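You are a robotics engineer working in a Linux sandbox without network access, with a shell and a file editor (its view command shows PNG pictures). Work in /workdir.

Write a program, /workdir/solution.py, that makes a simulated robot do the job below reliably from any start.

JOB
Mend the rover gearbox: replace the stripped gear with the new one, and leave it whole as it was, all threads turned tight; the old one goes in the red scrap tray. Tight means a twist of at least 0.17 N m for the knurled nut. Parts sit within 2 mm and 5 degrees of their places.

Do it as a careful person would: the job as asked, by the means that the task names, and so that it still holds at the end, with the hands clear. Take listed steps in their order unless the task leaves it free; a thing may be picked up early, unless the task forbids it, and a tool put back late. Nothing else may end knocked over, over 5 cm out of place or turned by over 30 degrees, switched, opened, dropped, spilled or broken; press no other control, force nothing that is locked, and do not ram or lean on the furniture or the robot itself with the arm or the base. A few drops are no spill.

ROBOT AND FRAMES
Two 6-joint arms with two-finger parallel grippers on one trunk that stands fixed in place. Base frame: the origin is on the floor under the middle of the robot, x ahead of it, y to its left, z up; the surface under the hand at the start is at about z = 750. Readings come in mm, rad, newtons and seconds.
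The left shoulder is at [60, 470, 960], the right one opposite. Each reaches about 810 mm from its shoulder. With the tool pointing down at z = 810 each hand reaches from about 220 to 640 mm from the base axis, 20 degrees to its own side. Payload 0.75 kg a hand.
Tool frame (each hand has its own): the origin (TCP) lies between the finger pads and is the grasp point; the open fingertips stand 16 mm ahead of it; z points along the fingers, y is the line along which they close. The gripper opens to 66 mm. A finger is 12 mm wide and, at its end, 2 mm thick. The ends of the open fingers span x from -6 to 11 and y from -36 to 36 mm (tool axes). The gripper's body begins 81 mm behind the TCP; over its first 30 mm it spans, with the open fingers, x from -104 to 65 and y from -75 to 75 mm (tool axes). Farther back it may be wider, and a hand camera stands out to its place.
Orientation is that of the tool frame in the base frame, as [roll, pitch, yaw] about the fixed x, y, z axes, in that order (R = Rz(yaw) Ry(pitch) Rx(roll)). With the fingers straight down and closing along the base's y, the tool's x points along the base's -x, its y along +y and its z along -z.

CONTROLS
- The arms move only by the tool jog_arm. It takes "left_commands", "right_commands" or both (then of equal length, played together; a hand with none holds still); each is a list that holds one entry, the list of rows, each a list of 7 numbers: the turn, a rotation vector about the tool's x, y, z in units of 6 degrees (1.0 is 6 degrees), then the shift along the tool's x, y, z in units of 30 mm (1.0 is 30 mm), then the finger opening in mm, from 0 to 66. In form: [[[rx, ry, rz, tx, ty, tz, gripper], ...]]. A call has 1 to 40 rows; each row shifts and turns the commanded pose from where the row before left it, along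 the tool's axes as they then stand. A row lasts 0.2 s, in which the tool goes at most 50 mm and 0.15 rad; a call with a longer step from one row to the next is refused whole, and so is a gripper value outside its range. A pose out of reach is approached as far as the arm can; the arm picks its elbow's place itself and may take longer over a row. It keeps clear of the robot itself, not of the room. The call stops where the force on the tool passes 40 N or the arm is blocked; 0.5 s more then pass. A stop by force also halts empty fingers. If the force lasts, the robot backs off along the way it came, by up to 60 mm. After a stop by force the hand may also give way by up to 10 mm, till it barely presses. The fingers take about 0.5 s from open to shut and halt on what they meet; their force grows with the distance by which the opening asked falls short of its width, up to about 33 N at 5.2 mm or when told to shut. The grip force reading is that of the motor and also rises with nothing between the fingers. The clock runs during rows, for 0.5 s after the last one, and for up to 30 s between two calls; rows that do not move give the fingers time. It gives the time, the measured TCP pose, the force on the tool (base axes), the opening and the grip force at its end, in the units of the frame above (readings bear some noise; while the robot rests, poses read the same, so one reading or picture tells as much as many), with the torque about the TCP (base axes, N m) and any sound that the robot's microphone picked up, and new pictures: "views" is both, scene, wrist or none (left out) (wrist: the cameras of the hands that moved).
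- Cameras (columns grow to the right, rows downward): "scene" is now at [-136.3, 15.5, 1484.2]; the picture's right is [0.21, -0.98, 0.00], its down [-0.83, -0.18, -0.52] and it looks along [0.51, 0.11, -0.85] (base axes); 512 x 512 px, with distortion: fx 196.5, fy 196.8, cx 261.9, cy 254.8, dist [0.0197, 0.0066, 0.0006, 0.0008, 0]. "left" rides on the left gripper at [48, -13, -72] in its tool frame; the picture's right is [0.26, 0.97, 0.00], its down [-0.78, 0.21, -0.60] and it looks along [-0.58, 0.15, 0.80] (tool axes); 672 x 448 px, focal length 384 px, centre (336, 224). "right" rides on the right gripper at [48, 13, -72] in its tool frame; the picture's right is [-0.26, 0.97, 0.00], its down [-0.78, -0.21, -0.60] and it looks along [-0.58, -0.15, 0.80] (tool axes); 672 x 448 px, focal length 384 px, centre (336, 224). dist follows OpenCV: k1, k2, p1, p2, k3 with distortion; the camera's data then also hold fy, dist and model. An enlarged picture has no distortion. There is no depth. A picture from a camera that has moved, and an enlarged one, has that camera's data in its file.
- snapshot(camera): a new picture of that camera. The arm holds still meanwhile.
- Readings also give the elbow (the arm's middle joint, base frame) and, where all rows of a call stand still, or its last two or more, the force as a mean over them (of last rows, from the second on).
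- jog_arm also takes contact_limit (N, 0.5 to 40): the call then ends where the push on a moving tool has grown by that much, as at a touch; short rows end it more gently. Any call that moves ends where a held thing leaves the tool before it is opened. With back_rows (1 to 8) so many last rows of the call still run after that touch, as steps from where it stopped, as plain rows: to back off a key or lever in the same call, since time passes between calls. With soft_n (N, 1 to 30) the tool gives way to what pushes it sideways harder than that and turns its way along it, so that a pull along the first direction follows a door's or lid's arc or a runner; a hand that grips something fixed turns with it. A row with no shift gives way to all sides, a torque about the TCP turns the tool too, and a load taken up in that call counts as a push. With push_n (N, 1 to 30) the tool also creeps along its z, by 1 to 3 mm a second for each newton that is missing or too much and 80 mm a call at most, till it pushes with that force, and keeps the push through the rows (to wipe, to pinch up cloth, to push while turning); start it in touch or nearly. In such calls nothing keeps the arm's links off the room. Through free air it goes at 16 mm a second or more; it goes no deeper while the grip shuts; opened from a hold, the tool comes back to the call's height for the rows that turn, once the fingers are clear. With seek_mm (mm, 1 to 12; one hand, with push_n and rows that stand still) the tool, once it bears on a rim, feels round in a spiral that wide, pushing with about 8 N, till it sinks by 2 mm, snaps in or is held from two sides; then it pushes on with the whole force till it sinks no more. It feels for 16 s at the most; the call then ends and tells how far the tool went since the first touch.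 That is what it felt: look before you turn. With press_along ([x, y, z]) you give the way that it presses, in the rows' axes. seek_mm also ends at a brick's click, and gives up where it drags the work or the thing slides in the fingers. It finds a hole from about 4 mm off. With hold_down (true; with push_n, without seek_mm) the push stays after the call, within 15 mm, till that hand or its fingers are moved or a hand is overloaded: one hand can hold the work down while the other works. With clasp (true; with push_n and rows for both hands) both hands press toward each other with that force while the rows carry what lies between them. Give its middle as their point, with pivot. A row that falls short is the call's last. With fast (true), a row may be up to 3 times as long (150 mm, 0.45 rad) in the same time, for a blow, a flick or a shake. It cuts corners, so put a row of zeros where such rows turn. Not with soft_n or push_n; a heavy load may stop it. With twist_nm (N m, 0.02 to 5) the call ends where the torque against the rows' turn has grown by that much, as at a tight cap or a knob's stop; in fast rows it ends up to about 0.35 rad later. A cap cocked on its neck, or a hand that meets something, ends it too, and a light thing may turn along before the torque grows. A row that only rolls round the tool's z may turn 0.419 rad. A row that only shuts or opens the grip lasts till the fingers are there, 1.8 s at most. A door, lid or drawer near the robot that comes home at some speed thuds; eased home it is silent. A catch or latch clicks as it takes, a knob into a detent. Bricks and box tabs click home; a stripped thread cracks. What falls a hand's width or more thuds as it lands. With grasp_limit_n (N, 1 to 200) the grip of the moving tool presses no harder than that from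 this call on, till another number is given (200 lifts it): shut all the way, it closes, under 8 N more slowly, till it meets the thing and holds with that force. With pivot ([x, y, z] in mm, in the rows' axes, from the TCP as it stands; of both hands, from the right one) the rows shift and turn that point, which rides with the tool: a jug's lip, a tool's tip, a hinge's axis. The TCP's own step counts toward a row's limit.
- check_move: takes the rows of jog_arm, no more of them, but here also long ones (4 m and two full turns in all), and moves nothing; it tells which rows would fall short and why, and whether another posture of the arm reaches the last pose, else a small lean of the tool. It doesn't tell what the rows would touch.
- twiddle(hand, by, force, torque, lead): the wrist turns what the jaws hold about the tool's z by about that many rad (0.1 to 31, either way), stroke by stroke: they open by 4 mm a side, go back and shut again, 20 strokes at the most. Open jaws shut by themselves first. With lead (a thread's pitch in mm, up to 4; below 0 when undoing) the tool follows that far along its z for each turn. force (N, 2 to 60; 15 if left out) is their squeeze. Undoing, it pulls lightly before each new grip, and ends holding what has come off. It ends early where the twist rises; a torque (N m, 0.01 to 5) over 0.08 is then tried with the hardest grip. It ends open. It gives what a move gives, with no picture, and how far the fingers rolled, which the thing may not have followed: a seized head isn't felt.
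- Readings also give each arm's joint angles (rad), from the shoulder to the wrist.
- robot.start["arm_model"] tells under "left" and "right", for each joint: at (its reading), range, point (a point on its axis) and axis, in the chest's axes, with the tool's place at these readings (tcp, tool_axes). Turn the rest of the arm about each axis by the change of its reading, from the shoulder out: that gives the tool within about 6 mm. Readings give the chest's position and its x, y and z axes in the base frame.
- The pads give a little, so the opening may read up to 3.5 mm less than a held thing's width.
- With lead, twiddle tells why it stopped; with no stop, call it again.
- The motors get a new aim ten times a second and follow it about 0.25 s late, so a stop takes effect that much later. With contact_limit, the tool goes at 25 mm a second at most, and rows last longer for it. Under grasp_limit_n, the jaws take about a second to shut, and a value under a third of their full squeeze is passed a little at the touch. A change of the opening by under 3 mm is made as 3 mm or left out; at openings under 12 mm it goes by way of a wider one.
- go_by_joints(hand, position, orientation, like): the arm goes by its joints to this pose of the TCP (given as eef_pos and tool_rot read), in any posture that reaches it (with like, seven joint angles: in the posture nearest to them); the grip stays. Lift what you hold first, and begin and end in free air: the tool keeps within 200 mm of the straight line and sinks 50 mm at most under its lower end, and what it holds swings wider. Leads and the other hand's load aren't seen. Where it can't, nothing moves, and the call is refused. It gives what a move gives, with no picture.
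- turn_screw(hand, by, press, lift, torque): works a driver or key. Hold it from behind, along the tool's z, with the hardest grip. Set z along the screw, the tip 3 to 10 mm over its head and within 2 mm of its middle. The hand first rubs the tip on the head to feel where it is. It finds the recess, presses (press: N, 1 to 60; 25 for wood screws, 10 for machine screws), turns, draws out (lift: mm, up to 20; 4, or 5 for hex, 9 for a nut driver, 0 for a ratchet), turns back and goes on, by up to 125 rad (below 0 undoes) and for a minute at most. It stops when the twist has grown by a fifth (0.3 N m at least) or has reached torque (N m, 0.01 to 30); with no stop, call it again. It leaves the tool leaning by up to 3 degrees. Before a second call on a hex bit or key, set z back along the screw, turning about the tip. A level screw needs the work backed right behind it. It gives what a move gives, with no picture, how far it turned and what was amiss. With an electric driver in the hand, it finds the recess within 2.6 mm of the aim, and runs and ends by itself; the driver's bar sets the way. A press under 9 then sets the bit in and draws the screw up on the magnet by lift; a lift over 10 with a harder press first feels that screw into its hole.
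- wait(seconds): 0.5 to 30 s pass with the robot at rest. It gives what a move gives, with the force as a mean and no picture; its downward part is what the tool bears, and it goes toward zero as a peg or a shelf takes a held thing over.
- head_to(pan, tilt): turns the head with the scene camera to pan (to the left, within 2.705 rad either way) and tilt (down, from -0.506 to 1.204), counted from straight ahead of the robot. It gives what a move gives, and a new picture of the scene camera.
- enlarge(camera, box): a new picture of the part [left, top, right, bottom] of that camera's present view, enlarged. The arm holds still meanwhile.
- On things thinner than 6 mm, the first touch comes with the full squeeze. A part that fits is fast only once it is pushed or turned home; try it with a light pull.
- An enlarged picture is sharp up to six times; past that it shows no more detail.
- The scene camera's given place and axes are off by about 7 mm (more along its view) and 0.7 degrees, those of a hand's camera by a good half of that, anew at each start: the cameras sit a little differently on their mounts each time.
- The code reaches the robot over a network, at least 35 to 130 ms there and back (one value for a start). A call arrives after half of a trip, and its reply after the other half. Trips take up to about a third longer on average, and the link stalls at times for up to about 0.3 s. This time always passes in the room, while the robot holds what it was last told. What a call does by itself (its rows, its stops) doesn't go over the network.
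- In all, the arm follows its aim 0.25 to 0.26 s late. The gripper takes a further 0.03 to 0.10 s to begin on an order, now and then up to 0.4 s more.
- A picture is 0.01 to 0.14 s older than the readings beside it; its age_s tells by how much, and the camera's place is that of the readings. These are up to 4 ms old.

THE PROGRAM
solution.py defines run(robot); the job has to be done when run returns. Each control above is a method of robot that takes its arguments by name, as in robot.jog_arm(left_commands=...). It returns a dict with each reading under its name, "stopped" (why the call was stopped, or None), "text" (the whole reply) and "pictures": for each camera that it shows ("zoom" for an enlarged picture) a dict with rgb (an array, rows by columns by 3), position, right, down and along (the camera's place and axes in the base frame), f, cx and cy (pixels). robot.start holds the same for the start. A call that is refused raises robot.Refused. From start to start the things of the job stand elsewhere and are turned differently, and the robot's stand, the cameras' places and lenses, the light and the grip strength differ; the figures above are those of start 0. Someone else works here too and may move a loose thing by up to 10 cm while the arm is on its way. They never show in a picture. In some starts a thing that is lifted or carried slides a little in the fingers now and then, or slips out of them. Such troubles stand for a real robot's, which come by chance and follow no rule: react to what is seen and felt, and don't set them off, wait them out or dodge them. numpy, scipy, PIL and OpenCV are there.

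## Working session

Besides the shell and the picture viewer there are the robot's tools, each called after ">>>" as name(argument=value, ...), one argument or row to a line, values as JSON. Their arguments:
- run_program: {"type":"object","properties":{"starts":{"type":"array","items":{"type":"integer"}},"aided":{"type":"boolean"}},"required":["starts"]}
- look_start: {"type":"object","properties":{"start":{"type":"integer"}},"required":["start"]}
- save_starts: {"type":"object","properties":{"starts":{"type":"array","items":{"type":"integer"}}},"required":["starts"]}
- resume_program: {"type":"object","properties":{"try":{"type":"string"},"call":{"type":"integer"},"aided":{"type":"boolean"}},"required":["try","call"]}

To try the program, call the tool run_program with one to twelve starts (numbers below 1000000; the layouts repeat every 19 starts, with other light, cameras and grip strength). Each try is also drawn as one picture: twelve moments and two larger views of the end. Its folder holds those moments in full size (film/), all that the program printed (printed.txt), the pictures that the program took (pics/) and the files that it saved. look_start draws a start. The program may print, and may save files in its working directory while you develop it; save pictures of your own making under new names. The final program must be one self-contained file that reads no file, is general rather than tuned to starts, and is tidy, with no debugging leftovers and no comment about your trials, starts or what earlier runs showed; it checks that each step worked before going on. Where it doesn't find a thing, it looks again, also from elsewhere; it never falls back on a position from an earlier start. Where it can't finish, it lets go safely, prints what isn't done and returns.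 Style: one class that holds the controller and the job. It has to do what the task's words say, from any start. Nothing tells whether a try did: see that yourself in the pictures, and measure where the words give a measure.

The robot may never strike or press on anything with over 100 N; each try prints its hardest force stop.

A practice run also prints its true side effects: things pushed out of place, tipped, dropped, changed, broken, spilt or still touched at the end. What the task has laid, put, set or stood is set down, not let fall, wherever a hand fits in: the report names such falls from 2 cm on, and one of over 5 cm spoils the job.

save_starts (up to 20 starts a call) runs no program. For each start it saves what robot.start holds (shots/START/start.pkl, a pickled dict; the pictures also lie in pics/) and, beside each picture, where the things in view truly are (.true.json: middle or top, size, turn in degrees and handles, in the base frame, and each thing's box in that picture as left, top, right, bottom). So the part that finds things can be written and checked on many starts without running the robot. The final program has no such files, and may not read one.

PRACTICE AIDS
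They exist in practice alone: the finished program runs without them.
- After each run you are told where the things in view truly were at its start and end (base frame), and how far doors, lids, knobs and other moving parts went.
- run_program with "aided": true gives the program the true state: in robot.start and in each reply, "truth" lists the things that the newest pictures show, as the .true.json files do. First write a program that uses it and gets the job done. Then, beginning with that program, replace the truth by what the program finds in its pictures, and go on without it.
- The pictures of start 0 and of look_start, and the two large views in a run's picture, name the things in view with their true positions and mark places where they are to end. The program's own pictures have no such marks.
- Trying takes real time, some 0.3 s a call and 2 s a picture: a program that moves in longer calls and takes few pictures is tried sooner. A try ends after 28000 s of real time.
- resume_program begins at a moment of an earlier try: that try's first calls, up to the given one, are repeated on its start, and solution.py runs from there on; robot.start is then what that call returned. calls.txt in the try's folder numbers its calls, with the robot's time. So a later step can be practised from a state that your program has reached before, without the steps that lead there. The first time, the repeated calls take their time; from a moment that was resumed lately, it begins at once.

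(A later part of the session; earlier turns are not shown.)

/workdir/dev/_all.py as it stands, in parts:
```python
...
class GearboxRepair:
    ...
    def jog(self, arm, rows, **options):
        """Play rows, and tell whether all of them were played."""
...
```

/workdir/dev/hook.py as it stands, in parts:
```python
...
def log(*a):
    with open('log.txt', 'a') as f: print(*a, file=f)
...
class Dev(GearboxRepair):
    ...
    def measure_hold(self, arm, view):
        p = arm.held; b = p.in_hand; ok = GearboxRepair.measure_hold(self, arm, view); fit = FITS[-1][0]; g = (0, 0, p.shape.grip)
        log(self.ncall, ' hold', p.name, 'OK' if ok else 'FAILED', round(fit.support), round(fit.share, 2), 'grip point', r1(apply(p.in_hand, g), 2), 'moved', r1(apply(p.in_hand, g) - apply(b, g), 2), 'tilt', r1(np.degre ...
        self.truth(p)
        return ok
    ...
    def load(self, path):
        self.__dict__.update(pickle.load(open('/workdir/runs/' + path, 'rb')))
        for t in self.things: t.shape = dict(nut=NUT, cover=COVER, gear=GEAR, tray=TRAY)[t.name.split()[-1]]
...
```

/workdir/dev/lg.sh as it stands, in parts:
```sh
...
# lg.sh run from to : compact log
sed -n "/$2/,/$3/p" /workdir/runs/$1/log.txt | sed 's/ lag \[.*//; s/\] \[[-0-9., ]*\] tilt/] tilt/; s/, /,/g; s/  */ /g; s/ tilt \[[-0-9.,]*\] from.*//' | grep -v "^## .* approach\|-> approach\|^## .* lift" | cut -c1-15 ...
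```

>>> run_program(
  starts=[40,45,38,44],
  aided=true,
)

```text
start 40: the program ran to its end; ended at 795 s after 450 calls; force stops 0; side effects: none; picture: runs/017_start40/film.png
truly, at the start (base frame, mm): double gear middle [470.0, 60.0, 827.0], turned -90.0 degrees; new gear middle [385.0, 124.0, 767.0], turned -119.0 degrees; gearbox cover middle [470.0, 45.0, 844.0], turned -90.0 degrees; knurled nut middle [470.0, 117.0, 856.0], turned -90.0 degrees; knurled nut middle [470.0, -27.0, 856.0], turned -90.0 degrees; stripped gear middle [472.0, 25.0, 844.0], turned -90.0 degrees; red scrap tray top [410.0, -140.0, 754.0], turned -122.0 degrees; scrap tray middle [410.0, -140.0, 765.0], turned -122.0 degrees; red jumper lead middle [511.0, 247.0, 752.0]; leaflet middle [671.0, -16.0, 883.0], turned -92.0 degrees
truly, at the end (base frame, mm): double gear middle [470.0, 60.0, 827.0], turned -89.0 degrees; new gear middle [470.0, 26.0, 844.0], turned -135.0 degrees; gearbox cover middle [469.0, 46.0, 844.0], turned -90.0 degrees; knurled nut middle [470.0, 117.0, 856.0], turned 89.0 degrees; knurled nut middle [470.0, -27.0, 857.0], turned -51.0 degrees; stripped gear middle [413.0, -135.0, 771.0], turned -100.0 degrees; red scrap tray top [410.0, -140.0, 754.0], turned -122.0 degrees; black jumper lead middle [455.0, 490.0, 752.0]; red jumper lead middle [511.0, 247.0, 752.0]; scrap tray middle [410.0, -140.0, 765.0], turned -122.0 degrees
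Trying again: the left nut is not where it was.
DONE

start 45: the program ran to its end; ended at 1233 s after 709 calls; force stops 0; side effects: gb cover is still touched; gb nut1 is still touched; picture: runs/017_start45/film.png
truly, at the start (base frame, mm): double gear middle [470.0, 110.0, 827.0], turned -90.0 degrees; new gear middle [346.0, 155.0, 767.0], turned -98.0 degrees; gearbox cover middle [470.0, 95.0, 844.0], turned -90.0 degrees; knurled nut middle [470.0, 167.0, 856.0], turned -90.0 degrees; knurled nut middle [470.0, 23.0, 856.0], turned -90.0 degrees; stripped gear middle [472.0, 75.0, 844.0], turned -90.0 degrees; red scrap tray top [395.0, -70.0, 754.0], turned 12.0 degrees; scrap tray middle [395.0, -70.0, 765.0], turned 12.0 degrees; leaflet middle [701.0, 57.0, 883.0], turned -95.0 degrees; red jumper lead middle [511.0, 297.0, 752.0]
truly, at the end (base frame, mm): double gear middle [470.0, 110.0, 827.0], turned -90.0 degrees; new gear middle [470.0, 75.0, 844.0], turned -46.0 degrees; gearbox cover middle [470.0, 95.0, 844.0], turned -90.0 degrees; knurled nut middle [470.0, 167.0, 856.0], turned 81.0 degrees; knurled nut middle [470.0, 23.0, 861.0], turned -67.0 degrees; stripped gear middle [395.0, -69.0, 771.0], turned -87.0 degrees; red scrap tray top [395.0, -70.0, 754.0], turned 12.0 degrees; scrap tray middle [395.0, -70.0, 765.0], turned 12.0 degrees; leaflet middle [701.0, 57.0, 883.0], turned -95.0 degrees; red jumper lead middle [511.0, 297.0, 752.0]
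Trying again: the new gear does not sit right.
Trying again: the right nut jammed on its thread.
Trying again: the right nut jammed on its thread.
    return self._answer()
           ~~~~~~~~~~~~^^
Refused: row 1 steps farther than a row can; nothing moved

start 38: the program ran to its end; ended at 844 s after 492 calls; force stops 0; side effects: none; picture: runs/017_start38/film.png
truly, at the start (base frame, mm): double gear middle [420.0, 110.0, 827.0], turned -90.0 degrees; new gear middle [372.0, -147.0, 767.0], turned -156.0 degrees; gearbox cover middle [420.0, 95.0, 844.0], turned -90.0 degrees; knurled nut middle [420.0, 167.0, 856.0], turned -90.0 degrees; knurled nut middle [420.0, 23.0, 856.0], turned -90.0 degrees; stripped gear middle [422.0, 75.0, 844.0], turned -90.0 degrees; red scrap tray top [300.0, -9.0, 754.0], turned 9.0 degrees; scrap tray middle [300.0, -9.0, 765.0], turned 9.0 degrees; red jumper lead middle [461.0, 296.0, 752.0]; leaflet middle [656.0, 168.0, 883.0], turned -92.0 degrees
truly, at the end (base frame, mm): double gear middle [420.0, 110.0, 827.0], turned -87.0 degrees; new gear middle [420.0, 75.0, 844.0], turned -153.0 degrees; gearbox cover middle [421.0, 95.0, 844.0], turned -90.0 degrees; knurled nut middle [420.0, 167.0, 856.0], turned 82.0 degrees; knurled nut middle [420.0, 23.0, 856.0], turned 66.0 degrees; stripped gear middle [303.0, -10.0, 771.0], turned -103.0 degrees; red scrap tray top [300.0, -9.0, 754.0], turned 9.0 degrees; black jumper lead middle [405.0, 540.0, 752.0]; red jumper lead middle [461.0, 296.0, 752.0]
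Trying again: the new gear has been moved.
DONE

start 44: the program ran to its end; ended at 464 s after 217 calls; force stops 0; side effects: none; picture: runs/017_start44/film.png
truly, at the start (base frame, mm): double gear middle [420.0, 110.0, 827.0], turned -90.0 degrees; new gear middle [486.0, 166.0, 767.0], turned -156.0 degrees; gearbox cover middle [420.0, 95.0, 844.0], turned -90.0 degrees; knurled nut middle [420.0, 167.0, 856.0], turned -90.0 degrees; knurled nut middle [420.0, 23.0, 856.0], turned -90.0 degrees; stripped gear middle [422.0, 75.0, 844.0], turned -90.0 degrees; red scrap tray top [392.0, -80.0, 754.0], turned -27.0 degrees; scrap tray middle [392.0, -80.0, 765.0], turned -27.0 degrees; leaflet middle [664.0, 64.0, 883.0], turned -91.0 degrees; red jumper lead middle [461.0, 296.0, 752.0]
truly, at the end (base frame, mm): double gear middle [420.0, 110.0, 827.0], turned -90.0 degrees; new gear middle [486.0, 166.0, 767.0], turned -156.0 degrees; gearbox cover middle [307.0, 248.0, 755.0], turned -89.0 degrees; knurled nut middle [332.0, 406.0, 757.0], turned -59.0 degrees; knurled nut middle [414.0, 406.0, 757.0], turned -37.0 degrees; stripped gear middle [422.0, 75.0, 844.0], turned -91.0 degrees; red scrap tray top [392.0, -80.0, 754.0], turned -27.0 degrees; leaflet middle [664.0, 64.0, 883.0], turned -91.0 degrees; scrap tray middle [392.0, -80.0, 765.0], turned -27.0 degrees; red jumper lead middle [461.0, 296.0, 752.0]; insulating tape middle [750.0, 450.0, 759.0], turned -90.0 degrees
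Trying again: the old gear is not where it was.
Trying again: the old gear is not where it was.
Trying again: the old gear is not where it was.
Trying again: the old gear is not where it was.
Trying again: the old gear is not where it was.
Trying again: the old gear is not where it was.
Trying again: the old gear is not where it was.
Trying again: the old gear is not where it was.
    ~~~~~~~~~~~~~~~~~~~~~^^^^^^^^^^^^^^^^^^
  File "solution.py", line 1282, in persist
    raise RuntimeError(f"the {part.name} could not be handled")
RuntimeError: the old gear could not be handled
```

```bash
cd /workdir && cat > dev/lg.py <<'EOF'
#!/usr/bin/env python3
# lg.py RUN from to [level]: compact log between call numbers. level 0: steps; 1: + fits; 2: + jogs; 3: + sights
import sys,re,glob
run=glob.glob('/workdir/runs/'+sys.argv[1]+'*')[0]; a,b=int(sys.argv[2]),int(sys.argv[3]); lv=int(sys.argv[4]) if len(sys.argv)>4 else 1
n=0; out=[]
for l in open(run+'/log.txt'):
    l=l.rstrip(); m=re.match(r'(?:## )?(\d+) ',l)
    if m: n=int(m[1])
    if not a<=n<=b: continue
    l=re.sub(r' +',' ',l).replace(', ',',').replace("'",'').replace('-0.0,','0,').replace('0.0,','0,') if False else re.sub(r' +',' ',l).replace(', ',',').replace("'",'')
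    l=re.sub(r'(\d)\.0\b',r'\1',l)
    if re.match(r'## (\d+ (approach|lift|lower|plan|free_spot|let_go|comes_off|slide_home|tighten|grip_nut)|-> (approach|lift))',l): continue
    if ' jog' in l and 'STOPPED' not in l:
        if lv<2: continue
        l=re.sub(r' miss (\[\S*\]) \[\S*\]',r' m\1',l); l=re.sub(r' lag \S* t \S*| yaw \S*','',l)
    elif ' sight ' in l:
        if lv<3: continue
    elif ' fit ' in l or ' hold ' in l:
        if lv<1 and 'FAILED' not in l and ' -- ' not in l: continue
        l=re.sub(r' from .*| moved \S*| turned \S*','',l).replace('grip point ','')
    elif l.startswith(' truth'):
        if lv<1: continue
        t=re.findall(r'\((\[\S*?\],[^)]*)\)',l)
        if len(t)>1:
            t=[x for x in t if not re.match(r'\[0,-?72,99\]',x)] or t
        if out: out[-1]+=' T'+' '.join(t)
        continue
    l=l.replace('; the commanded pose is now the measured one','').replace('jog_arm STOPPED stopped in','STOP')
    out.append(l)
print('\n'.join(x[:170] for x in out))
EOF
chmod +x dev/lg.py; dev/lg.py 017_start40 0 500 0 | cut -c1-110
```

```text
## 5 get_bearings [right]
## 9 get_bearings [left]
## 14 find [scrap tray]
16 fit scrap tray -- 20 0.16 [-59.1,-184.9,0.4] yaw 160.2 tilt [0,-0]
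## 16 find [new gear]
17 fit new gear -- 8 0.34 [73.8,83.7,-3.6] yaw -0.7 tilt [-0,-0]
17 fit new gear -- 9 0.17 [75.4,-75.4,5.4] yaw 2.4 tilt [-0,0]
17 fit new gear -- 0 0 [73,-16,-0] yaw 0 tilt [-0,0]
17 fit new gear -- 0 0 [60,21,-0] yaw 0 tilt [-0,0]
17 fit new gear -- 46 0.26 [158,-240.9,0.1] yaw 4.3 tilt [0,0.1]
17 fit new gear -- 44 0.25 [161.1,-138.3,0.4] yaw 5 tilt [-0,0]
17 fit new gear -- 18 0.27 [84.5,-81.6,-2.6] yaw 0.1 tilt [-0,0.1]
17 fit new gear -- 39 0.22 [272.7,-200.2,-0.5] yaw -0.4 tilt [0,-0]
17 fit new gear -- 37 0.21 [273,72.1,2.1] yaw -2.4 tilt [0,0.1]
CHECK take_off_left_nut call 17 t 24.7
## 17 put_aside [left nut]
## -> (left,0) 0 s
## -> [-80,238,0] 0.1 s
## -> [-164,154,0] 0.1 s
## 18 unscrew [left,left nut]
## -> comes_off True
## 71 set_down [left,[-164,154,0]]
## -> lower 0.26360474378263277
CHECK take_off_right_nut call 82 t 150.5
## 82 put_aside [right nut]
## -> (left,0) 0 s
## -> [-80,238,0] 0.1 s
## -> [-140,-98,0] 0.1 s
## 85 unscrew [right,right nut]
## -> comes_off True
## 127 set_down [right,[-140,-98,0]]
## -> lower -0.9355219493168363
CHECK take_off_cover call 137 t 258.1
## 137 put_aside [cover]
## -> (left,0) 0 s
## -> [-80,238,0] 0.1 s
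## 140 take [left,cover,[3.5,-0,17.5]]
## 154 set_down [left,[-80,238,0]]
## -> lower -0.7901618812993902
CHECK scrap_old_gear call 166 t 301
## 166 scrap [old gear]
## 166 find [scrap tray]
## -> (right,17.2) 0.2 s
## 169 take [right,old gear,[10.5,0,35.8]]
183 fit scrap tray -- 17 0.87 [-64.1,-190.3,0.1] yaw 58.7 tilt [-0.1,0]
183 fit scrap tray -- 4 0.11 [-29.9,-157.3,-5.9] yaw 137.6 tilt [0,0.1]
## 185 find [scrap tray]
## 186 set_down [right,[-60.6,-185,4]]
## -> lower 0.709542940439654
CHECK put_in_new_gear call 198 t 346.1
## 198 put_in [new gear]
## -> (left,5.7) 0.3 s
## 198 take [left,new gear,[5.2,0,36.9]]
## -> lower -1.600696034012472
## -> slide_home True
CHECK put_in_cover call 230 t 393.5
## 230 put_in [cover]
## -> (left,0) 0 s
## 230 take [left,cover,[3.5,-0,17.5]]
## -> lower 22.69244417877323
## 255 feel_for_hole [left]
256 STOP row 3 (left hand): it sank and bears again,or is held from two sides
## -> lower -0.1264351740824452
## -> slide_home True
CHECK screw_on_left_nut call 260 t 445
## 260 screw_on [left nut]
## -> (left,0) 0 s
## 260 take [left,left nut,[3,0,18.5]]
264 fit left nut -- 1 0.02 [-150.5,159.8,2.6] yaw 164.9 tilt [-0,0]
264 fit left nut -- 16 0.32 [-45.8,99.2,2.8] yaw 0 tilt [0,0]
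## raised take LookupError(the left nut is not where it was)
## raised screw_on LookupError(the left nut is not where it was)
## 264 find [left nut]
267 fit left nut -- 0 0 [93,-15,-0] yaw 0 tilt [-0,0]
267 fit left nut -- 0 0 [79,24,-0] yaw 0 tilt [-0,0]
## 267 screw_on [left nut]
## -> (left,0) 0 s
## 267 take [left,left nut,[3,0,18.5]]
## 277 start_thread [left,left nut]
## -> lower -0.5585185136083766
## -> comes_off False
## -> tighten False
## -> tighten False
## -> tighten False
## -> tighten False
## -> tighten False
325 STOP row 22 (left hand): the torque grew by the amount asked
## -> tighten True
CHECK screw_on_right_nut call 331 t 583.1
## 331 screw_on [right nut]
## -> (right,0) 0 s
## 331 take [right,right nut,[3,0,18.5]]
## 345 start_thread [right,right nut]
## -> lower 0.23229351098741802
## -> comes_off False
## -> tighten False
## -> tighten False
## -> tighten False
391 STOP row 4 (right hand): the torque grew by the amount asked
392 STOP row 6 (right hand): the torque grew by the amount asked
413 STOP row 3 (right hand): the held thing left the tool
## -> tighten False
## -> tighten False
443 STOP row 37 (right hand): the torque grew by the amount asked
## -> tighten True
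DONE 795.3
```

View /workdir/runs/017_start40/film.png

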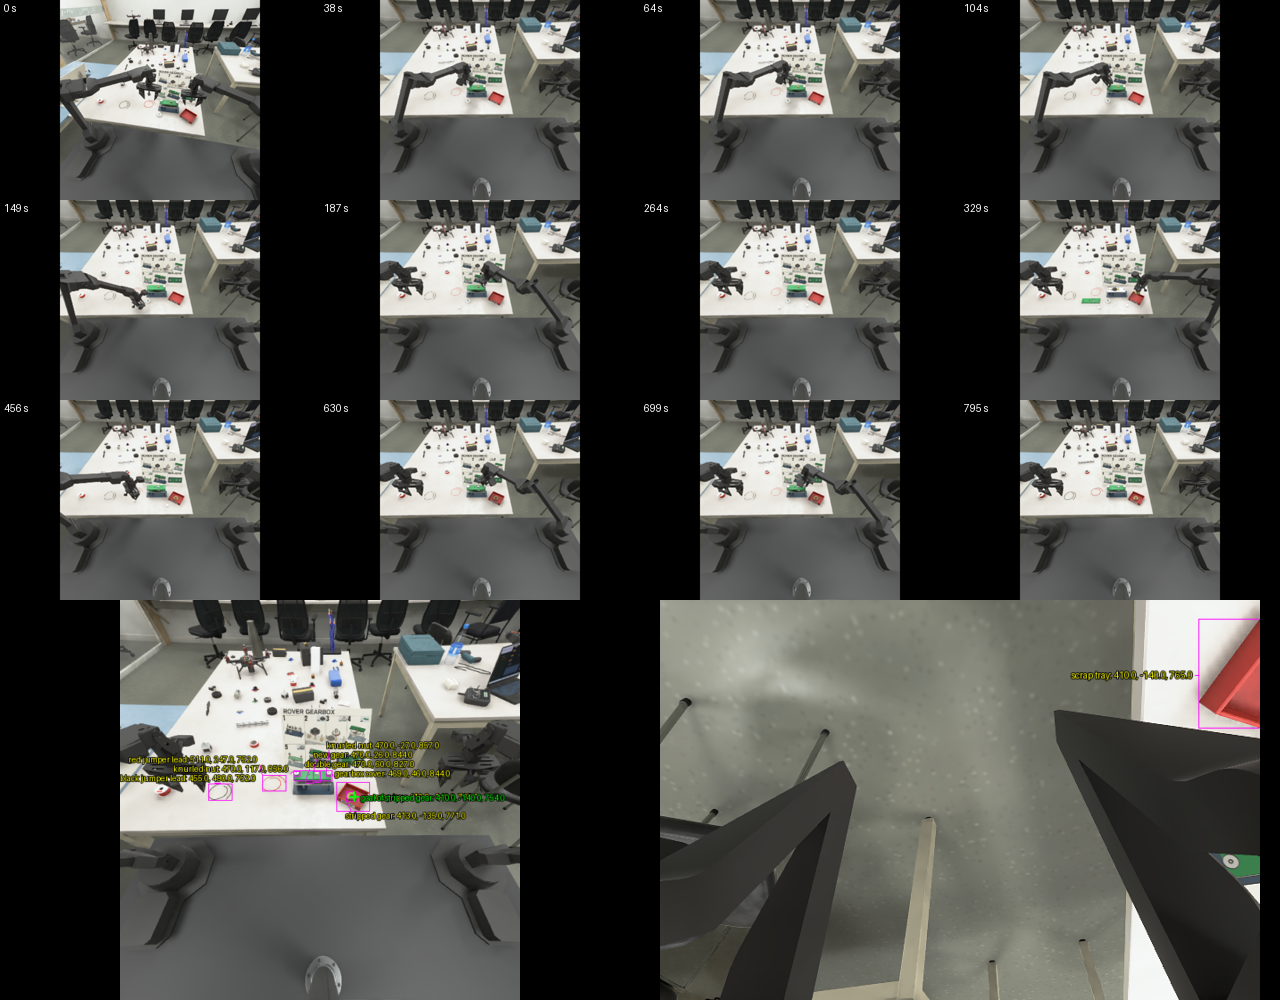

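```bash
cd /workdir && dev/lg.py 017_start40 353 450 2 | cut -c1-140
```

```text
353 hold right nut OK 25 0.62 [3.35,0.07,13.1] tilt [-0.8,0.2] T[1,-71,112],77,5
354 jog6 r [-4.1,-76.4,130.8] m[0.2,-1.2,-1.1] tilt [3.8,4.2] roll -2.91 gap 23.5 F [-2.7,-2.4,-0.7] 0.03
355 jog6 r [-5.2,-75.3,130.9] m[-0.8,-0.1,-1] tilt [3.4,4] roll -2.9 gap 23.5 F [-4.6,-4.5,0] -0.02
356 jog6 r [-2.6,-73.1,136.6] m[1.7,2.2,4.7] tilt [4.2,4.7] roll -2.9 gap 23.5 F [0.9,1.4,0.5] 0.01
357 jog6 r [-4.4,-75.8,130.6] m[-0.1,-0.5,-1.3] tilt [3.3,3.6] roll -2.9 gap 23.5 F [-0.4,0.8,1.4] 0.05
358 jog6 r [-4.6,-74.3,132] m[-0.3,0.9,0.1] tilt [3.3,3.6] roll -2.9 gap 23.5 F [0.5,1,0.3] -0.06
359 jog2 r [-3.6,-74.9,126.4] m[0.7,0.3,-1.6] tilt [3.3,3.6] roll -2.9 gap 23.5 F [1.1,1,3.4] -0.05
360 jog2 r [-3.6,-74.9,126.6] m[0.7,0.3,2.2] tilt [3.4,3.7] roll -2.9 gap 23.5 F [2.8,3.7,9.5] -0.05
## -> lower 0.23229351098741802
361 jog12 r [0.7,-70.6,126.2] m[5,4.1,1] tilt [3.5,3.6] roll -0.01 gap 23.5 F [-4.2,-4.7,3.3] 0.05
362 jog8 r [-1.9,-76.4,122.9] m[2.5,-1.3,-1.9] tilt [3.3,3.5] roll 2.88 gap 23.5 F [2.8,3.4,7.1] 0.05
363 jog4 r [-2.1,-76.2,123.5] m[-2.7,-2.5,-27.6] tilt [2.9,3.3] roll 2.89 gap 23.5 F [-1.6,-0.6,-15.9] -0.04
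## -> comes_off False
364 jog19 r [-1.1,-77,139.8] m[0.1,-2.8,-6.7] tilt [2.5,2.6] roll -2.89 gap 45.2 F [-5.3,-5,-0.2] -0.03
365 jog6 r [-1.5,-75.1,121.8] m[1.6,-0.9,-0.4] tilt [3.4,3.5] roll -2.9 gap 45.2 F [0.2,0.1,1.1] 0
366 jog6 r [-3.9,-74.1,121.7] m[-0.7,0.1,-0.5] tilt [3.1,3.2] roll -2.9 gap 45.2 F [-0.5,-0.4,0.4] -0.01
367 fit right nut OK 29 0.58 [0.2,-72.8,104.5] yaw -0 tilt [0.5,-0.3] T[0,-72,104],104,0
368 jog2 r [-4.5,-75.1,116] m[-1.4,-0.9,-6.3] tilt [3,3] roll -2.9 gap 23.5 F [-4.6,-4.3,0.4] -0.05
369 jog15 r [-2.2,-76.8,114.9] m[1,-2.8,-7.7] tilt [2.8,3] roll 2.88 gap 23.5 F [3.1,5.5,4.6] 0.06
## -> tighten False
370 jog19 r [-1.8,-77.7,135.9] m[-0.6,-3.5,-9.8] tilt [2.3,2.4] roll -2.89 gap 45.2 F [-3.4,-3.8,-1.2] -0.04
371 jog6 r [-4.6,-74.4,119.6] m[-1.5,-0.2,-1.7] tilt [2.9,3.1] roll -2.9 gap 45.2 F [-2.4,-2,0] -0.08
372 jog6 r [-3.1,-72.8,124.3] m[0.1,1.4,3] tilt [3.2,3.5] roll -2.9 gap 45.2 F [1.2,0.4,0.7] -0.04
373 jog6 r [-3.9,-74.1,120.5] m[-0.8,0.1,-0.8] tilt [3.4,3.5] roll -2.9 gap 45.2 F [1,1.1,0.7] 0.04
374 fit right nut OK 26 0.51 [-0.5,-72.5,102.8] yaw -0 tilt [0.2,-0.1] T[0,-72,103],135,0
375 jog2 r [-2.9,-75,120.6] m[0.1,-0.7,-0.8] tilt [3.4,3.5] roll -2.9 gap 23.5 F [-4.4,-3.1,2.9] 0.04
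376 jog15 r [-1.8,-75.4,116.8] m[1.3,-1.3,-4.8] tilt [3.1,3.1] roll 2.89 gap 23.5 F [4,3.4,5.8] 0.06
## -> tighten False
377 jog19 r [-1.5,-77.6,133.9] m[-0.4,-3.3,-10.9] tilt [2.3,2.4] roll -2.89 gap 45.2 F [-2.3,-1.1,-0.7] -0.02
378 jog6 r [-2.1,-76,118.9] m[1,-1.8,-1.5] tilt [3.3,3.4] roll -2.9 gap 45.2 F [-2.7,-1.6,1] 0.04
379 jog6 r [-3.6,-73.5,123.1] m[-0.4,0.7,2.7] tilt [3.2,3.5] roll -2.9 gap 45.2 F [0.6,1.5,0.9] -0.03
380 jog6 r [-4.6,-74.5,117] m[-1.5,-0.3,-3.4] tilt [3.2,3.5] roll -2.9 gap 45.2 F [-0.9,-0.9,0.8] 0.03
381 fit right nut OK 29 0.57 [0,-72.5,102.6] yaw -0 tilt [0.5,-0.2] T[0,-72,102],164,0
382 jog6 r [-2.7,-73.3,121.4] m[0.4,0.9,0.9] tilt [3.3,3.5] roll -2.9 gap 45.2 F [-0.5,1,0.6] 0.02
383 fit right nut OK 29 0.59 [-0,-72.7,102.8] yaw -0 tilt [0.7,-0.2] T[0,-72,102],164,0
384 jog2 r [-3.3,-74.4,117.2] m[-0.2,-0.2,-3.3] tilt [2.9,2.9] roll -2.9 gap 23.5 F [-0.1,0.7,3.5] 0.04
385 jog15 r [-2.1,-75.9,115.6] m[1.3,-2,-5.1] tilt [2.3,2.8] roll 2.88 gap 23.5 F [0.2,2,3.9] 0.01
## -> tighten False
386 jog19 r [0.4,-76.7,130.5] m[1.4,-2.5,-13.3] tilt [2.1,2.1] roll -2.89 gap 45.2 F [-2,-1.9,-1.8] -0.04
387 jog6 r [-1.6,-74.6,119.9] m[1.5,-0.4,0.4] tilt [3.1,3.5] roll -2.9 gap 45.2 F [0.5,0.8,0.6] -0.01
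388 jog6 r [-2.5,-74.4,118.1] m[0.6,-0.2,-1.3] tilt [2.8,3.1] roll -2.9 gap 45.2 F [-2.3,-3,0.2] -0.05
389 fit right nut OK 29 0.57 [0.5,-73,102.1] yaw -0 tilt [0.6,-0.1] T[0,-72,101],-165,0
390 jog2 r [-2.1,-74.6,115.1] m[1,-0.4,-4.3] tilt [2.9,2.9] roll -2.9 gap 23.5 F [-5.4,-5.5,0.2] 0.02
391 STOP row 4 (right hand): the torque grew by the amount asked
391 jog15 r [4.3,-74.5,115.4] m[0,0,0] tilt [3.8,3.4] roll -2.1 gap 23.5 F [5.1,4.7,0] -0.06
392 STOP row 6 (right hand): the torque grew by the amount asked
392 jog84 r [3.7,-76,113.8] m[0,0,0] tilt [3.7,3] roll -1.86 gap 23.5 F [0.5,-0.3,-0.3] -0.07
393 jog1 r [3.7,-76,113.8] m[0,-0,-0] tilt [3.7,3] roll -1.84 gap 23.5 F [0.7,-1.1,-0.3] 0.2
394 jog1 r [3.7,-76,113.8] m[0,-0,-0] tilt [3.7,3] roll -1.82 gap 23.5 F [-0.9,-0.7,0.2] 0.21
395 jog1 r [5.1,-76.8,114.4] m[1.4,-0.9,0.6] tilt [3.8,3] roll -1.78 gap 22.4 F [-2.6,-4.1,0.2] 0.05
396 jog1 r [5.3,-77.2,114.7] m[1.6,-1.3,0.9] tilt [3.8,2.8] roll -1.75 gap 22.1 F [-3.6,-6.1,0.7] 0.02
397 jog1 r [6.3,-78.2,114.7] m[2.6,-2.3,0.9] tilt [3.9,2.8] roll -1.72 gap 21.8 F [0.1,-2.7,-0.1] 0.09
398 jog1 r [6.3,-78.2,114.4] m[2.6,-2.3,0.6] tilt [3.8,2.7] roll -1.69 gap 21.4 F [-3.6,-5.9,-0.7] 0.1
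399 jog1 r [6.3,-78.2,113.8] m[2.6,-2.3,0] tilt [3.8,2.7] roll -1.66 gap 21.1 F [3.5,1.1,5.5] 0.07
400 jog1 r [6.7,-79.2,114.7] m[3,-3.3,0.9] tilt [3.7,2.6] roll -1.63 gap 21.1 F [1.3,-0.4,2.2] 0.07
401 jog1 r [6.2,-79.2,114.4] m[2.5,-3.3,0.5] tilt [3.5,2.7] roll -1.61 gap 20.7 F [-3.6,-6.1,0.7] 0.11
402 jog1 r [6.5,-79.4,114.1] m[2.8,-3.5,0.3] tilt [3.7,2.7] roll -1.57 gap 20.7 F [4.3,1.8,5.1] 0.12
403 jog1 r [6.5,-80.3,113.7] m[2.8,-4.4,-0.1] tilt [3.5,2.5] roll -1.54 gap 20.7 F [-3.1,-4.8,0.5] 0.12
404 jog1 r [6.6,-80.1,113.8] m[3,-4.3,-0.1] tilt [3.6,2.5] roll -1.52 gap 20.7 F [-0.5,-3.1,2.8] 0.17
405 jog1 r [6.6,-80.4,113.8] m[3,-4.5,-0.1] tilt [3.6,2.4] roll -1.48 gap 20.4 F [-0.2,-2.7,7.2] 0.2
406 jog1 r [6.5,-80.5,114.4] m[2.8,-4.7,0.5] tilt [3.6,2.4] roll -1.46 gap 20.4 F [-0.3,-3,5.9] 0.19
407 jog1 r [6.4,-81.2,113.1] m[2.7,-5.4,-0.7] tilt [3.5,2.2] roll -1.42 gap 20.4 F [-6.1,-7.1,0.4] 0.19
408 jog1 r [6.4,-81.7,113.7] m[2.7,-6,-0.2] tilt [3.5,2] roll -1.39 gap 20.1 F [-5.5,-7.5,1.4] 0.16
409 jog1 r [6.1,-81.5,113.7] m[2.4,-5.7,-0.2] tilt [3.4,2.1] roll -1.36 gap 20.1 F [-7.5,-8.3,2.2] 0.19
410 jog1 r [5.9,-81.6,113.7] m[2.3,-5.8,-0.2] tilt [3.4,2.1] roll -1.34 gap 20.1 F [-7.1,-10.2,2.7] 0.2
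411 jog1 r [5.6,-81.9,113.7] m[2,-6.1,-0.2] tilt [3.3,2] roll -1.31 gap 19.7 F [-6.7,-9,2.7] 0.21
412 jog1 r [5.4,-82.1,114] m[1.8,-6.4,0.1] tilt [3.2,1.9] roll -1.27 gap 19.7 F [-10.2,-13.2,0.5] 0.18
413 STOP row 3 (right hand): the held thing left the tool
413 jog70 r [17.6,-88.7,113.6] m[0,0,0] tilt [4.2,2.2] roll -1.12 gap 0 F [5.6,4.4,2.7] 0.02
414 jog1 r [16.6,-89.1,113.5] m[-1,-0.4,-0.1] tilt [3.9,2.1] roll -1.1 gap 0 F [-0.1,0,-0.4] 0.04
415 jog1 r [16.1,-89,119.1] m[-1.4,-0.4,5.5] tilt [3.8,2.1] roll -1.07 gap 0 F [-3.9,-3.6,0.7] 0
416 jog1 r [16,-88.3,119.7] m[-1.6,0.3,6.1] tilt [3.7,2.3] roll -1.04 gap 0 F [-4.4,-5.8,-1] 0.03
417 jog1 r [16.8,-88.4,119.5] m[-0.8,0.3,5.9] tilt [3.8,2.2] roll -1.01 gap 0 F [-6.5,-6.1,-0.8] 0.03
419 jog65 r [16.3,-94.9,107.3] m[-1.1,-6.3,-6.4] tilt [3.6,1.6] roll 2.89 gap 0 F [4.8,3.5,-0.3] 0.05
## -> tighten False
420 jog31 r [2.7,-75.5,165.5] m[1.3,-4.8,11.4] tilt [4.4,4.4] roll 0.01 gap 44.9 F [-4.6,-5.2,-1.1] -0.05
421 fit right nut OK 41 0.82 [0.2,-71.8,102.3] yaw -0 tilt [0.1,-0] T[0,-72,101],126,0
422 jog12 r [-0.4,-79.2,144] m[0.7,-5.1,-0.5] tilt [2.5,2.7] roll -2.89 gap 44.9 F [4.2,4.4,-0.3] -0.05
423 jog6 r [-4.9,-75.7,131.9] m[-1.7,-1.5,11.6] tilt [3.5,3.6] roll -2.9 gap 44.9 F [1.9,1,1.4] 0.05
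424 jog6 r [-2.9,-73.9,120.4] m[0.2,0.3,0.1] tilt [3.3,3.3] roll -2.9 gap 44.9 F [-3.3,-1.9,0.2] -0.03
425 fit right nut OK 28 0.56 [0.5,-72.7,101.3] yaw -0 tilt [0.6,-0.3] T[0,-72,101],126,0
426 jog2 r [-1.7,-74.8,119.8] m[1.5,-0.6,-0.4] tilt [3.4,3.3] roll -2.9 gap 23.8 F [0.8,1.5,4] 0.01
427 jog15 r [-1.5,-74.5,117.7] m[1.9,-0.5,-2.8] tilt [3.2,3.5] roll 2.89 gap 23.5 F [3.3,4,6.3] 0.08
## -> tighten False
428 jog19 r [-0.5,-75.9,134.2] m[0.5,-1.9,-8.8] tilt [2.7,2.6] roll -2.89 gap 45.6 F [3,3.2,1.1] -0.04
429 jog6 r [-2.6,-73.2,121] m[0.5,1,2.4] tilt [3.4,3.6] roll -2.9 gap 45.6 F [-1.4,-0.2,1.7] -0.05
430 jog6 r [-4.3,-74.3,117] m[-1.2,-0.1,-1.7] tilt [3.2,3.5] roll -2.9 gap 45.6 F [0.7,-0.3,1] 0.02
431 jog6 r [-4.5,-75.2,114.9] m[-1.4,-1,-3.8] tilt [2.8,3] roll -2.9 gap 45.6 F [-5,-5.7,-0.2] 0.01
432 fit right nut OK 28 0.57 [-0.2,-72.6,100.7] yaw -0 tilt [0.4,-0.1] T[0,-72,100],161,0
433 jog6 r [-1.5,-72.3,122.1] m[1.7,1.9,3.4] tilt [3.2,3.4] roll -2.9 gap 45.6 F [-2,-1.7,1] 0
434 jog6 r [-3.8,-74.9,116.7] m[-0.7,-0.7,-2] tilt [3.1,3.2] roll -2.9 gap 45.6 F [-3.4,-3.5,1.3] 0.05
435 jog6 r [-1.2,-73.9,121.4] m[1.9,0.3,2.7] tilt [3.5,3.6] roll -2.9 gap 45.6 F [0.3,0.8,0.9] 0.03
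436 fit right nut OK 29 0.58 [0.3,-73.1,100.6] yaw -0 tilt [0.9,-0.4] T[0,-72,100],161,0
437 jog6 r [-5,-75.2,116.6] m[-1.9,-1,-2.1] tilt [3,3.1] roll -2.9 gap 45.6 F [-2.5,-2.9,0.4] -0.02
438 jog6 r [-1.1,-73.5,121.7] m[2,0.7,3.1] tilt [3.5,3.7] roll -2.9 gap 45.6 F [0.1,0.8,1] 0.05
439 jog6 r [-3.6,-74.3,117] m[-0.5,-0.1,-1.6] tilt [3.2,3.4] roll -2.9 gap 45.6 F [-2.6,-1.9,1.5] 0.02
440 fit right nut OK 31 0.62 [-0.1,-72.9,100.3] yaw 0 tilt [1,-0.2] T[0,-72,100],161,0
441 jog2 r [-2.4,-75.1,116.2] m[0.6,-0.9,-2.5] tilt [3.4,3.5] roll -2.9 gap 23.5 F [-2.9,-3,2.5] -0.02
442 jog5 r [-1.1,-71.3,115.4] m[1.8,2.8,-3.3] tilt [3.3,3.4] roll -1.21 gap 23.5 F [-3.1,-2.9,-0.1] 0.09
443 STOP row 37 (right hand): the torque grew by the amount asked
443 jog69 r [2.1,-73.3,115.5] m[0,0,0] tilt [3.4,3.2] roll 0.86 gap 23.5 F [-3.7,-3.3,-3.2] 0
444 jog1 r [2.4,-73.1,115.6] m[0.2,0.1,0] tilt [3.3,3.1] roll 0.87 gap 23.5 F [-0.1,-0.5,-0.6] 0.18
445 jog1 r [2.4,-73.1,115.6] m[0.2,0.1,0] tilt [3.3,3.1] roll 0.89 gap 23.5 F [0.1,-0.4,0.2] 0.35
## -> tighten True
446 jog3 r [3.6,-73.2,115.6] m[-0.2,-1.6,-9.1] tilt [3.6,3.3] roll 0.89 gap 44.5 F [2.6,3.5,0] -0.05
447 jog4 r [3,-74.5,140.5] m[-2.6,-3.5,-23.5] tilt [4.5,3.9] roll 0.89 gap 44.5 F [0.1,0.6,-1] 0.01
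448 fit right nut OK 40 0.81 [0.1,-72.1,99.6] yaw -0 tilt [0,-0.3] T[0,-72,100],-51,0
449 jog1 r [1.9,-76.8,155.8] m[-1.6,-1.5,-19.2] tilt [4.7,4.1] roll 0.89 gap 44.5 F [5.4,4.7,-0.1] -0.05
450 jog13 r [-184.8,-473,251.4] m[4.2,-5.4,-6.4] tilt [1.1,-0.4] roll 0.2 gap 65.6 F [1.4,0.9,1] -0.05
DONE 795.3
```

```bash
cd /workdir && cat > dev/eq.py <<'EOF'
import sys,re,glob,numpy as np
run=glob.glob('/workdir/runs/'+sys.argv[1]+'*')[0]; a,b=int(sys.argv[2]),int(sys.argv[3])
for l in open(run+'/log.txt'):
    m=re.match(r'(\d+) +jog(\d+) (.) (\[.*?\]) miss (\[.*?\]).* roll (\S+) gap (\S+) F (\[.*?\]) \S+ lag (\[.*?\])',l)
    if m and a<=int(m[1])<=b:
        p,mi,F,lag=(np.array(eval(m[k])) for k in (4,5,8,9))
        print(m[1],'jog'+m[2],'z',p[2],'tool-cmd',(mi-lag).round(1).tolist(),'lag',lag[2],'Fz',F[2])
EOF
python3 dev/eq.py 017_start40 364 390 | tr -d ','; echo; python3 dev/eq.py 017_start40 290 312 | tr -d ','
```

```text
364 jog19 z 139.8 tool-cmd [-1.3 3.1 -6.8] lag 0.1 Fz -0.2
365 jog6 z 121.8 tool-cmd [0.2 5.0 -0.5] lag 0.1 Fz 1.1
366 jog6 z 121.7 tool-cmd [-0.5 5.2 -1.0] lag 0.5 Fz 0.4
368 jog2 z 116.0 tool-cmd [-1.2 4.2 -7.3] lag 1.0 Fz 0.4
369 jog15 z 114.9 tool-cmd [1.2 2.3 -8.7] lag 1.0 Fz 4.6
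370 jog19 z 135.9 tool-cmd [-0.4 1.6 -10.8] lag 1.0 Fz -1.2
371 jog6 z 119.6 tool-cmd [-1.3 4.9 -2.7] lag 1.0 Fz 0.0
372 jog6 z 124.3 tool-cmd [-1.2 6.3 0.3] lag 2.7 Fz 0.7
373 jog6 z 120.5 tool-cmd [-2.0 6.4 -0.5] lag -0.3 Fz 0.7
375 jog2 z 120.6 tool-cmd [-1.1 5.6 -1.3] lag 0.5 Fz 2.9
376 jog15 z 116.8 tool-cmd [0.1 5.0 -5.3] lag 0.5 Fz 5.8
377 jog19 z 133.9 tool-cmd [-1.6 3.0 -11.4] lag 0.5 Fz -0.7
378 jog6 z 118.9 tool-cmd [-0.2 4.5 -2.0] lag 0.5 Fz 1.0
379 jog6 z 123.1 tool-cmd [-0.6 5.2 0.6] lag 2.1 Fz 0.9
380 jog6 z 117.0 tool-cmd [-2.1 4.9 -2.7] lag -0.7 Fz 0.8
382 jog6 z 121.4 tool-cmd [-1.7 5.8 -1.8] lag 2.7 Fz 0.6
384 jog2 z 117.2 tool-cmd [-2.3 4.7 -5.1] lag 1.8 Fz 3.5
385 jog15 z 115.6 tool-cmd [-0.8 2.9 -6.9] lag 1.8 Fz 3.9
386 jog19 z 130.5 tool-cmd [-0.7 2.4 -15.1] lag 1.8 Fz -1.8
387 jog6 z 119.9 tool-cmd [-0.6 4.5 -1.4] lag 1.8 Fz 0.6
388 jog6 z 118.1 tool-cmd [0.0 4.3 -2.6] lag 1.3 Fz 0.2
390 jog2 z 115.1 tool-cmd [0.4 4.1 -7.0] lag 2.7 Fz 0.2

290 jog4 z 121.7 tool-cmd [-4.6 0.9 -18.4] lag -8.1 Fz -15.6
291 jog19 z 130.9 tool-cmd [-3.7 -1.4 -6.6] lag -8.1 Fz -0.9
292 jog6 z 123.4 tool-cmd [-1.5 -3.1 8.8] lag -8.1 Fz 1.2
293 jog6 z 122.8 tool-cmd [-2.6 -3.3 8.8] lag -8.8 Fz 0.8
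295 jog2 z 121.8 tool-cmd [-1.8 -2.7 7.8] lag -8.8 Fz 8.0
296 jog15 z 120.8 tool-cmd [-2.5 -4.2 6.7] lag -8.8 Fz 8.0
297 jog19 z 134.6 tool-cmd [-3.5 -2.1 -1.2] lag -8.8 Fz 0.4
298 jog6 z 121.8 tool-cmd [-1.0 -4.7 8.8] lag -8.8 Fz 1.7
299 jog6 z 121.4 tool-cmd [-0.4 -4.1 8.3] lag -8.8 Fz 1.7
301 jog2 z 120.8 tool-cmd [-1.0 -4.1 7.2] lag -8.3 Fz 5.0
302 jog15 z 119.8 tool-cmd [-2.0 -5.8 6.1] lag -8.3 Fz 6.3
303 jog19 z 134.8 tool-cmd [-2.1 -3.1 -0.6] lag -8.3 Fz 1.0
304 jog6 z 121.9 tool-cmd [-0.4 -5.6 9.3] lag -8.3 Fz 1.6
306 jog2 z 120.3 tool-cmd [-0.7 -5.2 8.6] lag -9.3 Fz 4.7
307 jog15 z 119.5 tool-cmd [-1.3 -6.1 7.7] lag -9.3 Fz 5.8
308 jog19 z 134.2 tool-cmd [-2.3 -2.4 0.7] lag -9.3 Fz 0.1
309 jog6 z 120.3 tool-cmd [-1.7 -4.4 9.6] lag -9.3 Fz 1.9
311 jog2 z 120.3 tool-cmd [-1.4 -4.7 9.9] lag -9.6 Fz 3.2
312 jog15 z 118.8 tool-cmd [-2.2 -5.5 8.2] lag -9.6 Fz 8.6
```

```bash
cd /workdir && dev/lg.py 017_start45 200 800 0 | grep -v "tighten False" | cut -c1-110 | head -90
```

```text
## -> lower 0.604305420777763
## -> slide_home True
## raised put_in LookupError(the new gear does not sit right)
## 220 put_in [new gear]
## -> (left,0) 0 s
## 220 take [left,new gear,[2.5,0,37]]
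## -> lower 1.245906416348106
## -> slide_home True
CHECK put_in_cover call 249 t 411.7
## 249 put_in [cover]
## -> (left,0) 0 s
## 249 take [left,cover,[3.5,0,17.5]]
## -> lower 0.5871180889304952
## -> slide_home True
CHECK screw_on_left_nut call 278 t 447.1
## 278 screw_on [left nut]
## -> (left,0) 0.1 s
## 278 take [left,left nut,[3,0,18.5]]
## 288 start_thread [left,left nut]
## -> lower -0.9840582497731418
## -> comes_off False
338 STOP row 11 (left hand): the torque grew by the amount asked
## -> tighten True
CHECK screw_on_right_nut call 347 t 586.5
## 347 screw_on [right nut]
## -> (left,0) 0 s
## 347 take [left,right nut,[3,0,18.5]]
## 360 start_thread [left,right nut]
## -> lower 4.662759200288832
## -> comes_off False
431 STOP row 7 (left hand): the torque grew by the amount asked
432 STOP row 3 (left hand): the torque grew by the amount asked
## -> tighten True
## 441 unscrew [left,right nut]
## -> comes_off False
## -> comes_off False
## -> comes_off True
## raised screw_on LookupError(the right nut jammed on its thread)
## 491 put_aside [right nut]
## -> [-92,154,0] 0.1 s
## 492 set_down [left,[-92,154,0]]
## -> lower 1.0898044391373247
## 503 screw_on [right nut]
## -> (left,0) 0 s
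## 503 take [left,right nut,[3,0,18.5]]
## 512 start_thread [left,right nut]
## -> lower 1.6912114816830979
## -> comes_off False
543 STOP row 14 (left hand): the torque grew by the amount asked
544 STOP row 4 (left hand): the torque grew by the amount asked
579 STOP row 10 (left hand): the torque grew by the amount asked
580 STOP row 3 (left hand): the torque grew by the amount asked
## -> tighten True
## 603 unscrew [left,right nut]
## -> comes_off False
## -> comes_off True
## raised screw_on LookupError(the right nut jammed on its thread)
## 658 put_aside [right nut]
## -> [-92,154,0] 0.1 s
## 659 set_down [left,[-92,154,0]]
## -> lower 1.4513232433030598
## 670 screw_on [right nut]
## -> (left,0) 0 s
## 670 take [left,right nut,[3,0,18.5]]
## 679 start_thread [left,right nut]
## -> lower 2.6934104683151645
## -> comes_off True
## -> lower 2.813568575887345
## raised start_thread Refused(row 1 steps farther than a row can; nothing moved)
Traceback (most recent call last):
 File "solution.py",line 1358,in f
 try: r = inner(self,*a,**k)
 ~~~~~^^^^^^^^^^^^^^^
 File "solution.py",line 1160,in start_thread
 self.turn_nut(arm,nut,STROKE)
 ~~~~~~~~~~~~~^^^^^^^^^^^^^^^^^^
 File "solution.py",line 1125,in turn_nut
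 done = self.jog(arm,self.roll_rows(arm,min(roll,STROKE),step,pivot),pivot=pivot.tolist(),**options)
 File "solution.py",line 1309,in call
 r = GearboxRepair.call(self,control,**a)
 File "solution.py",line 530,in call
 reply = getattr(self.robot,control)(**arguments)
```

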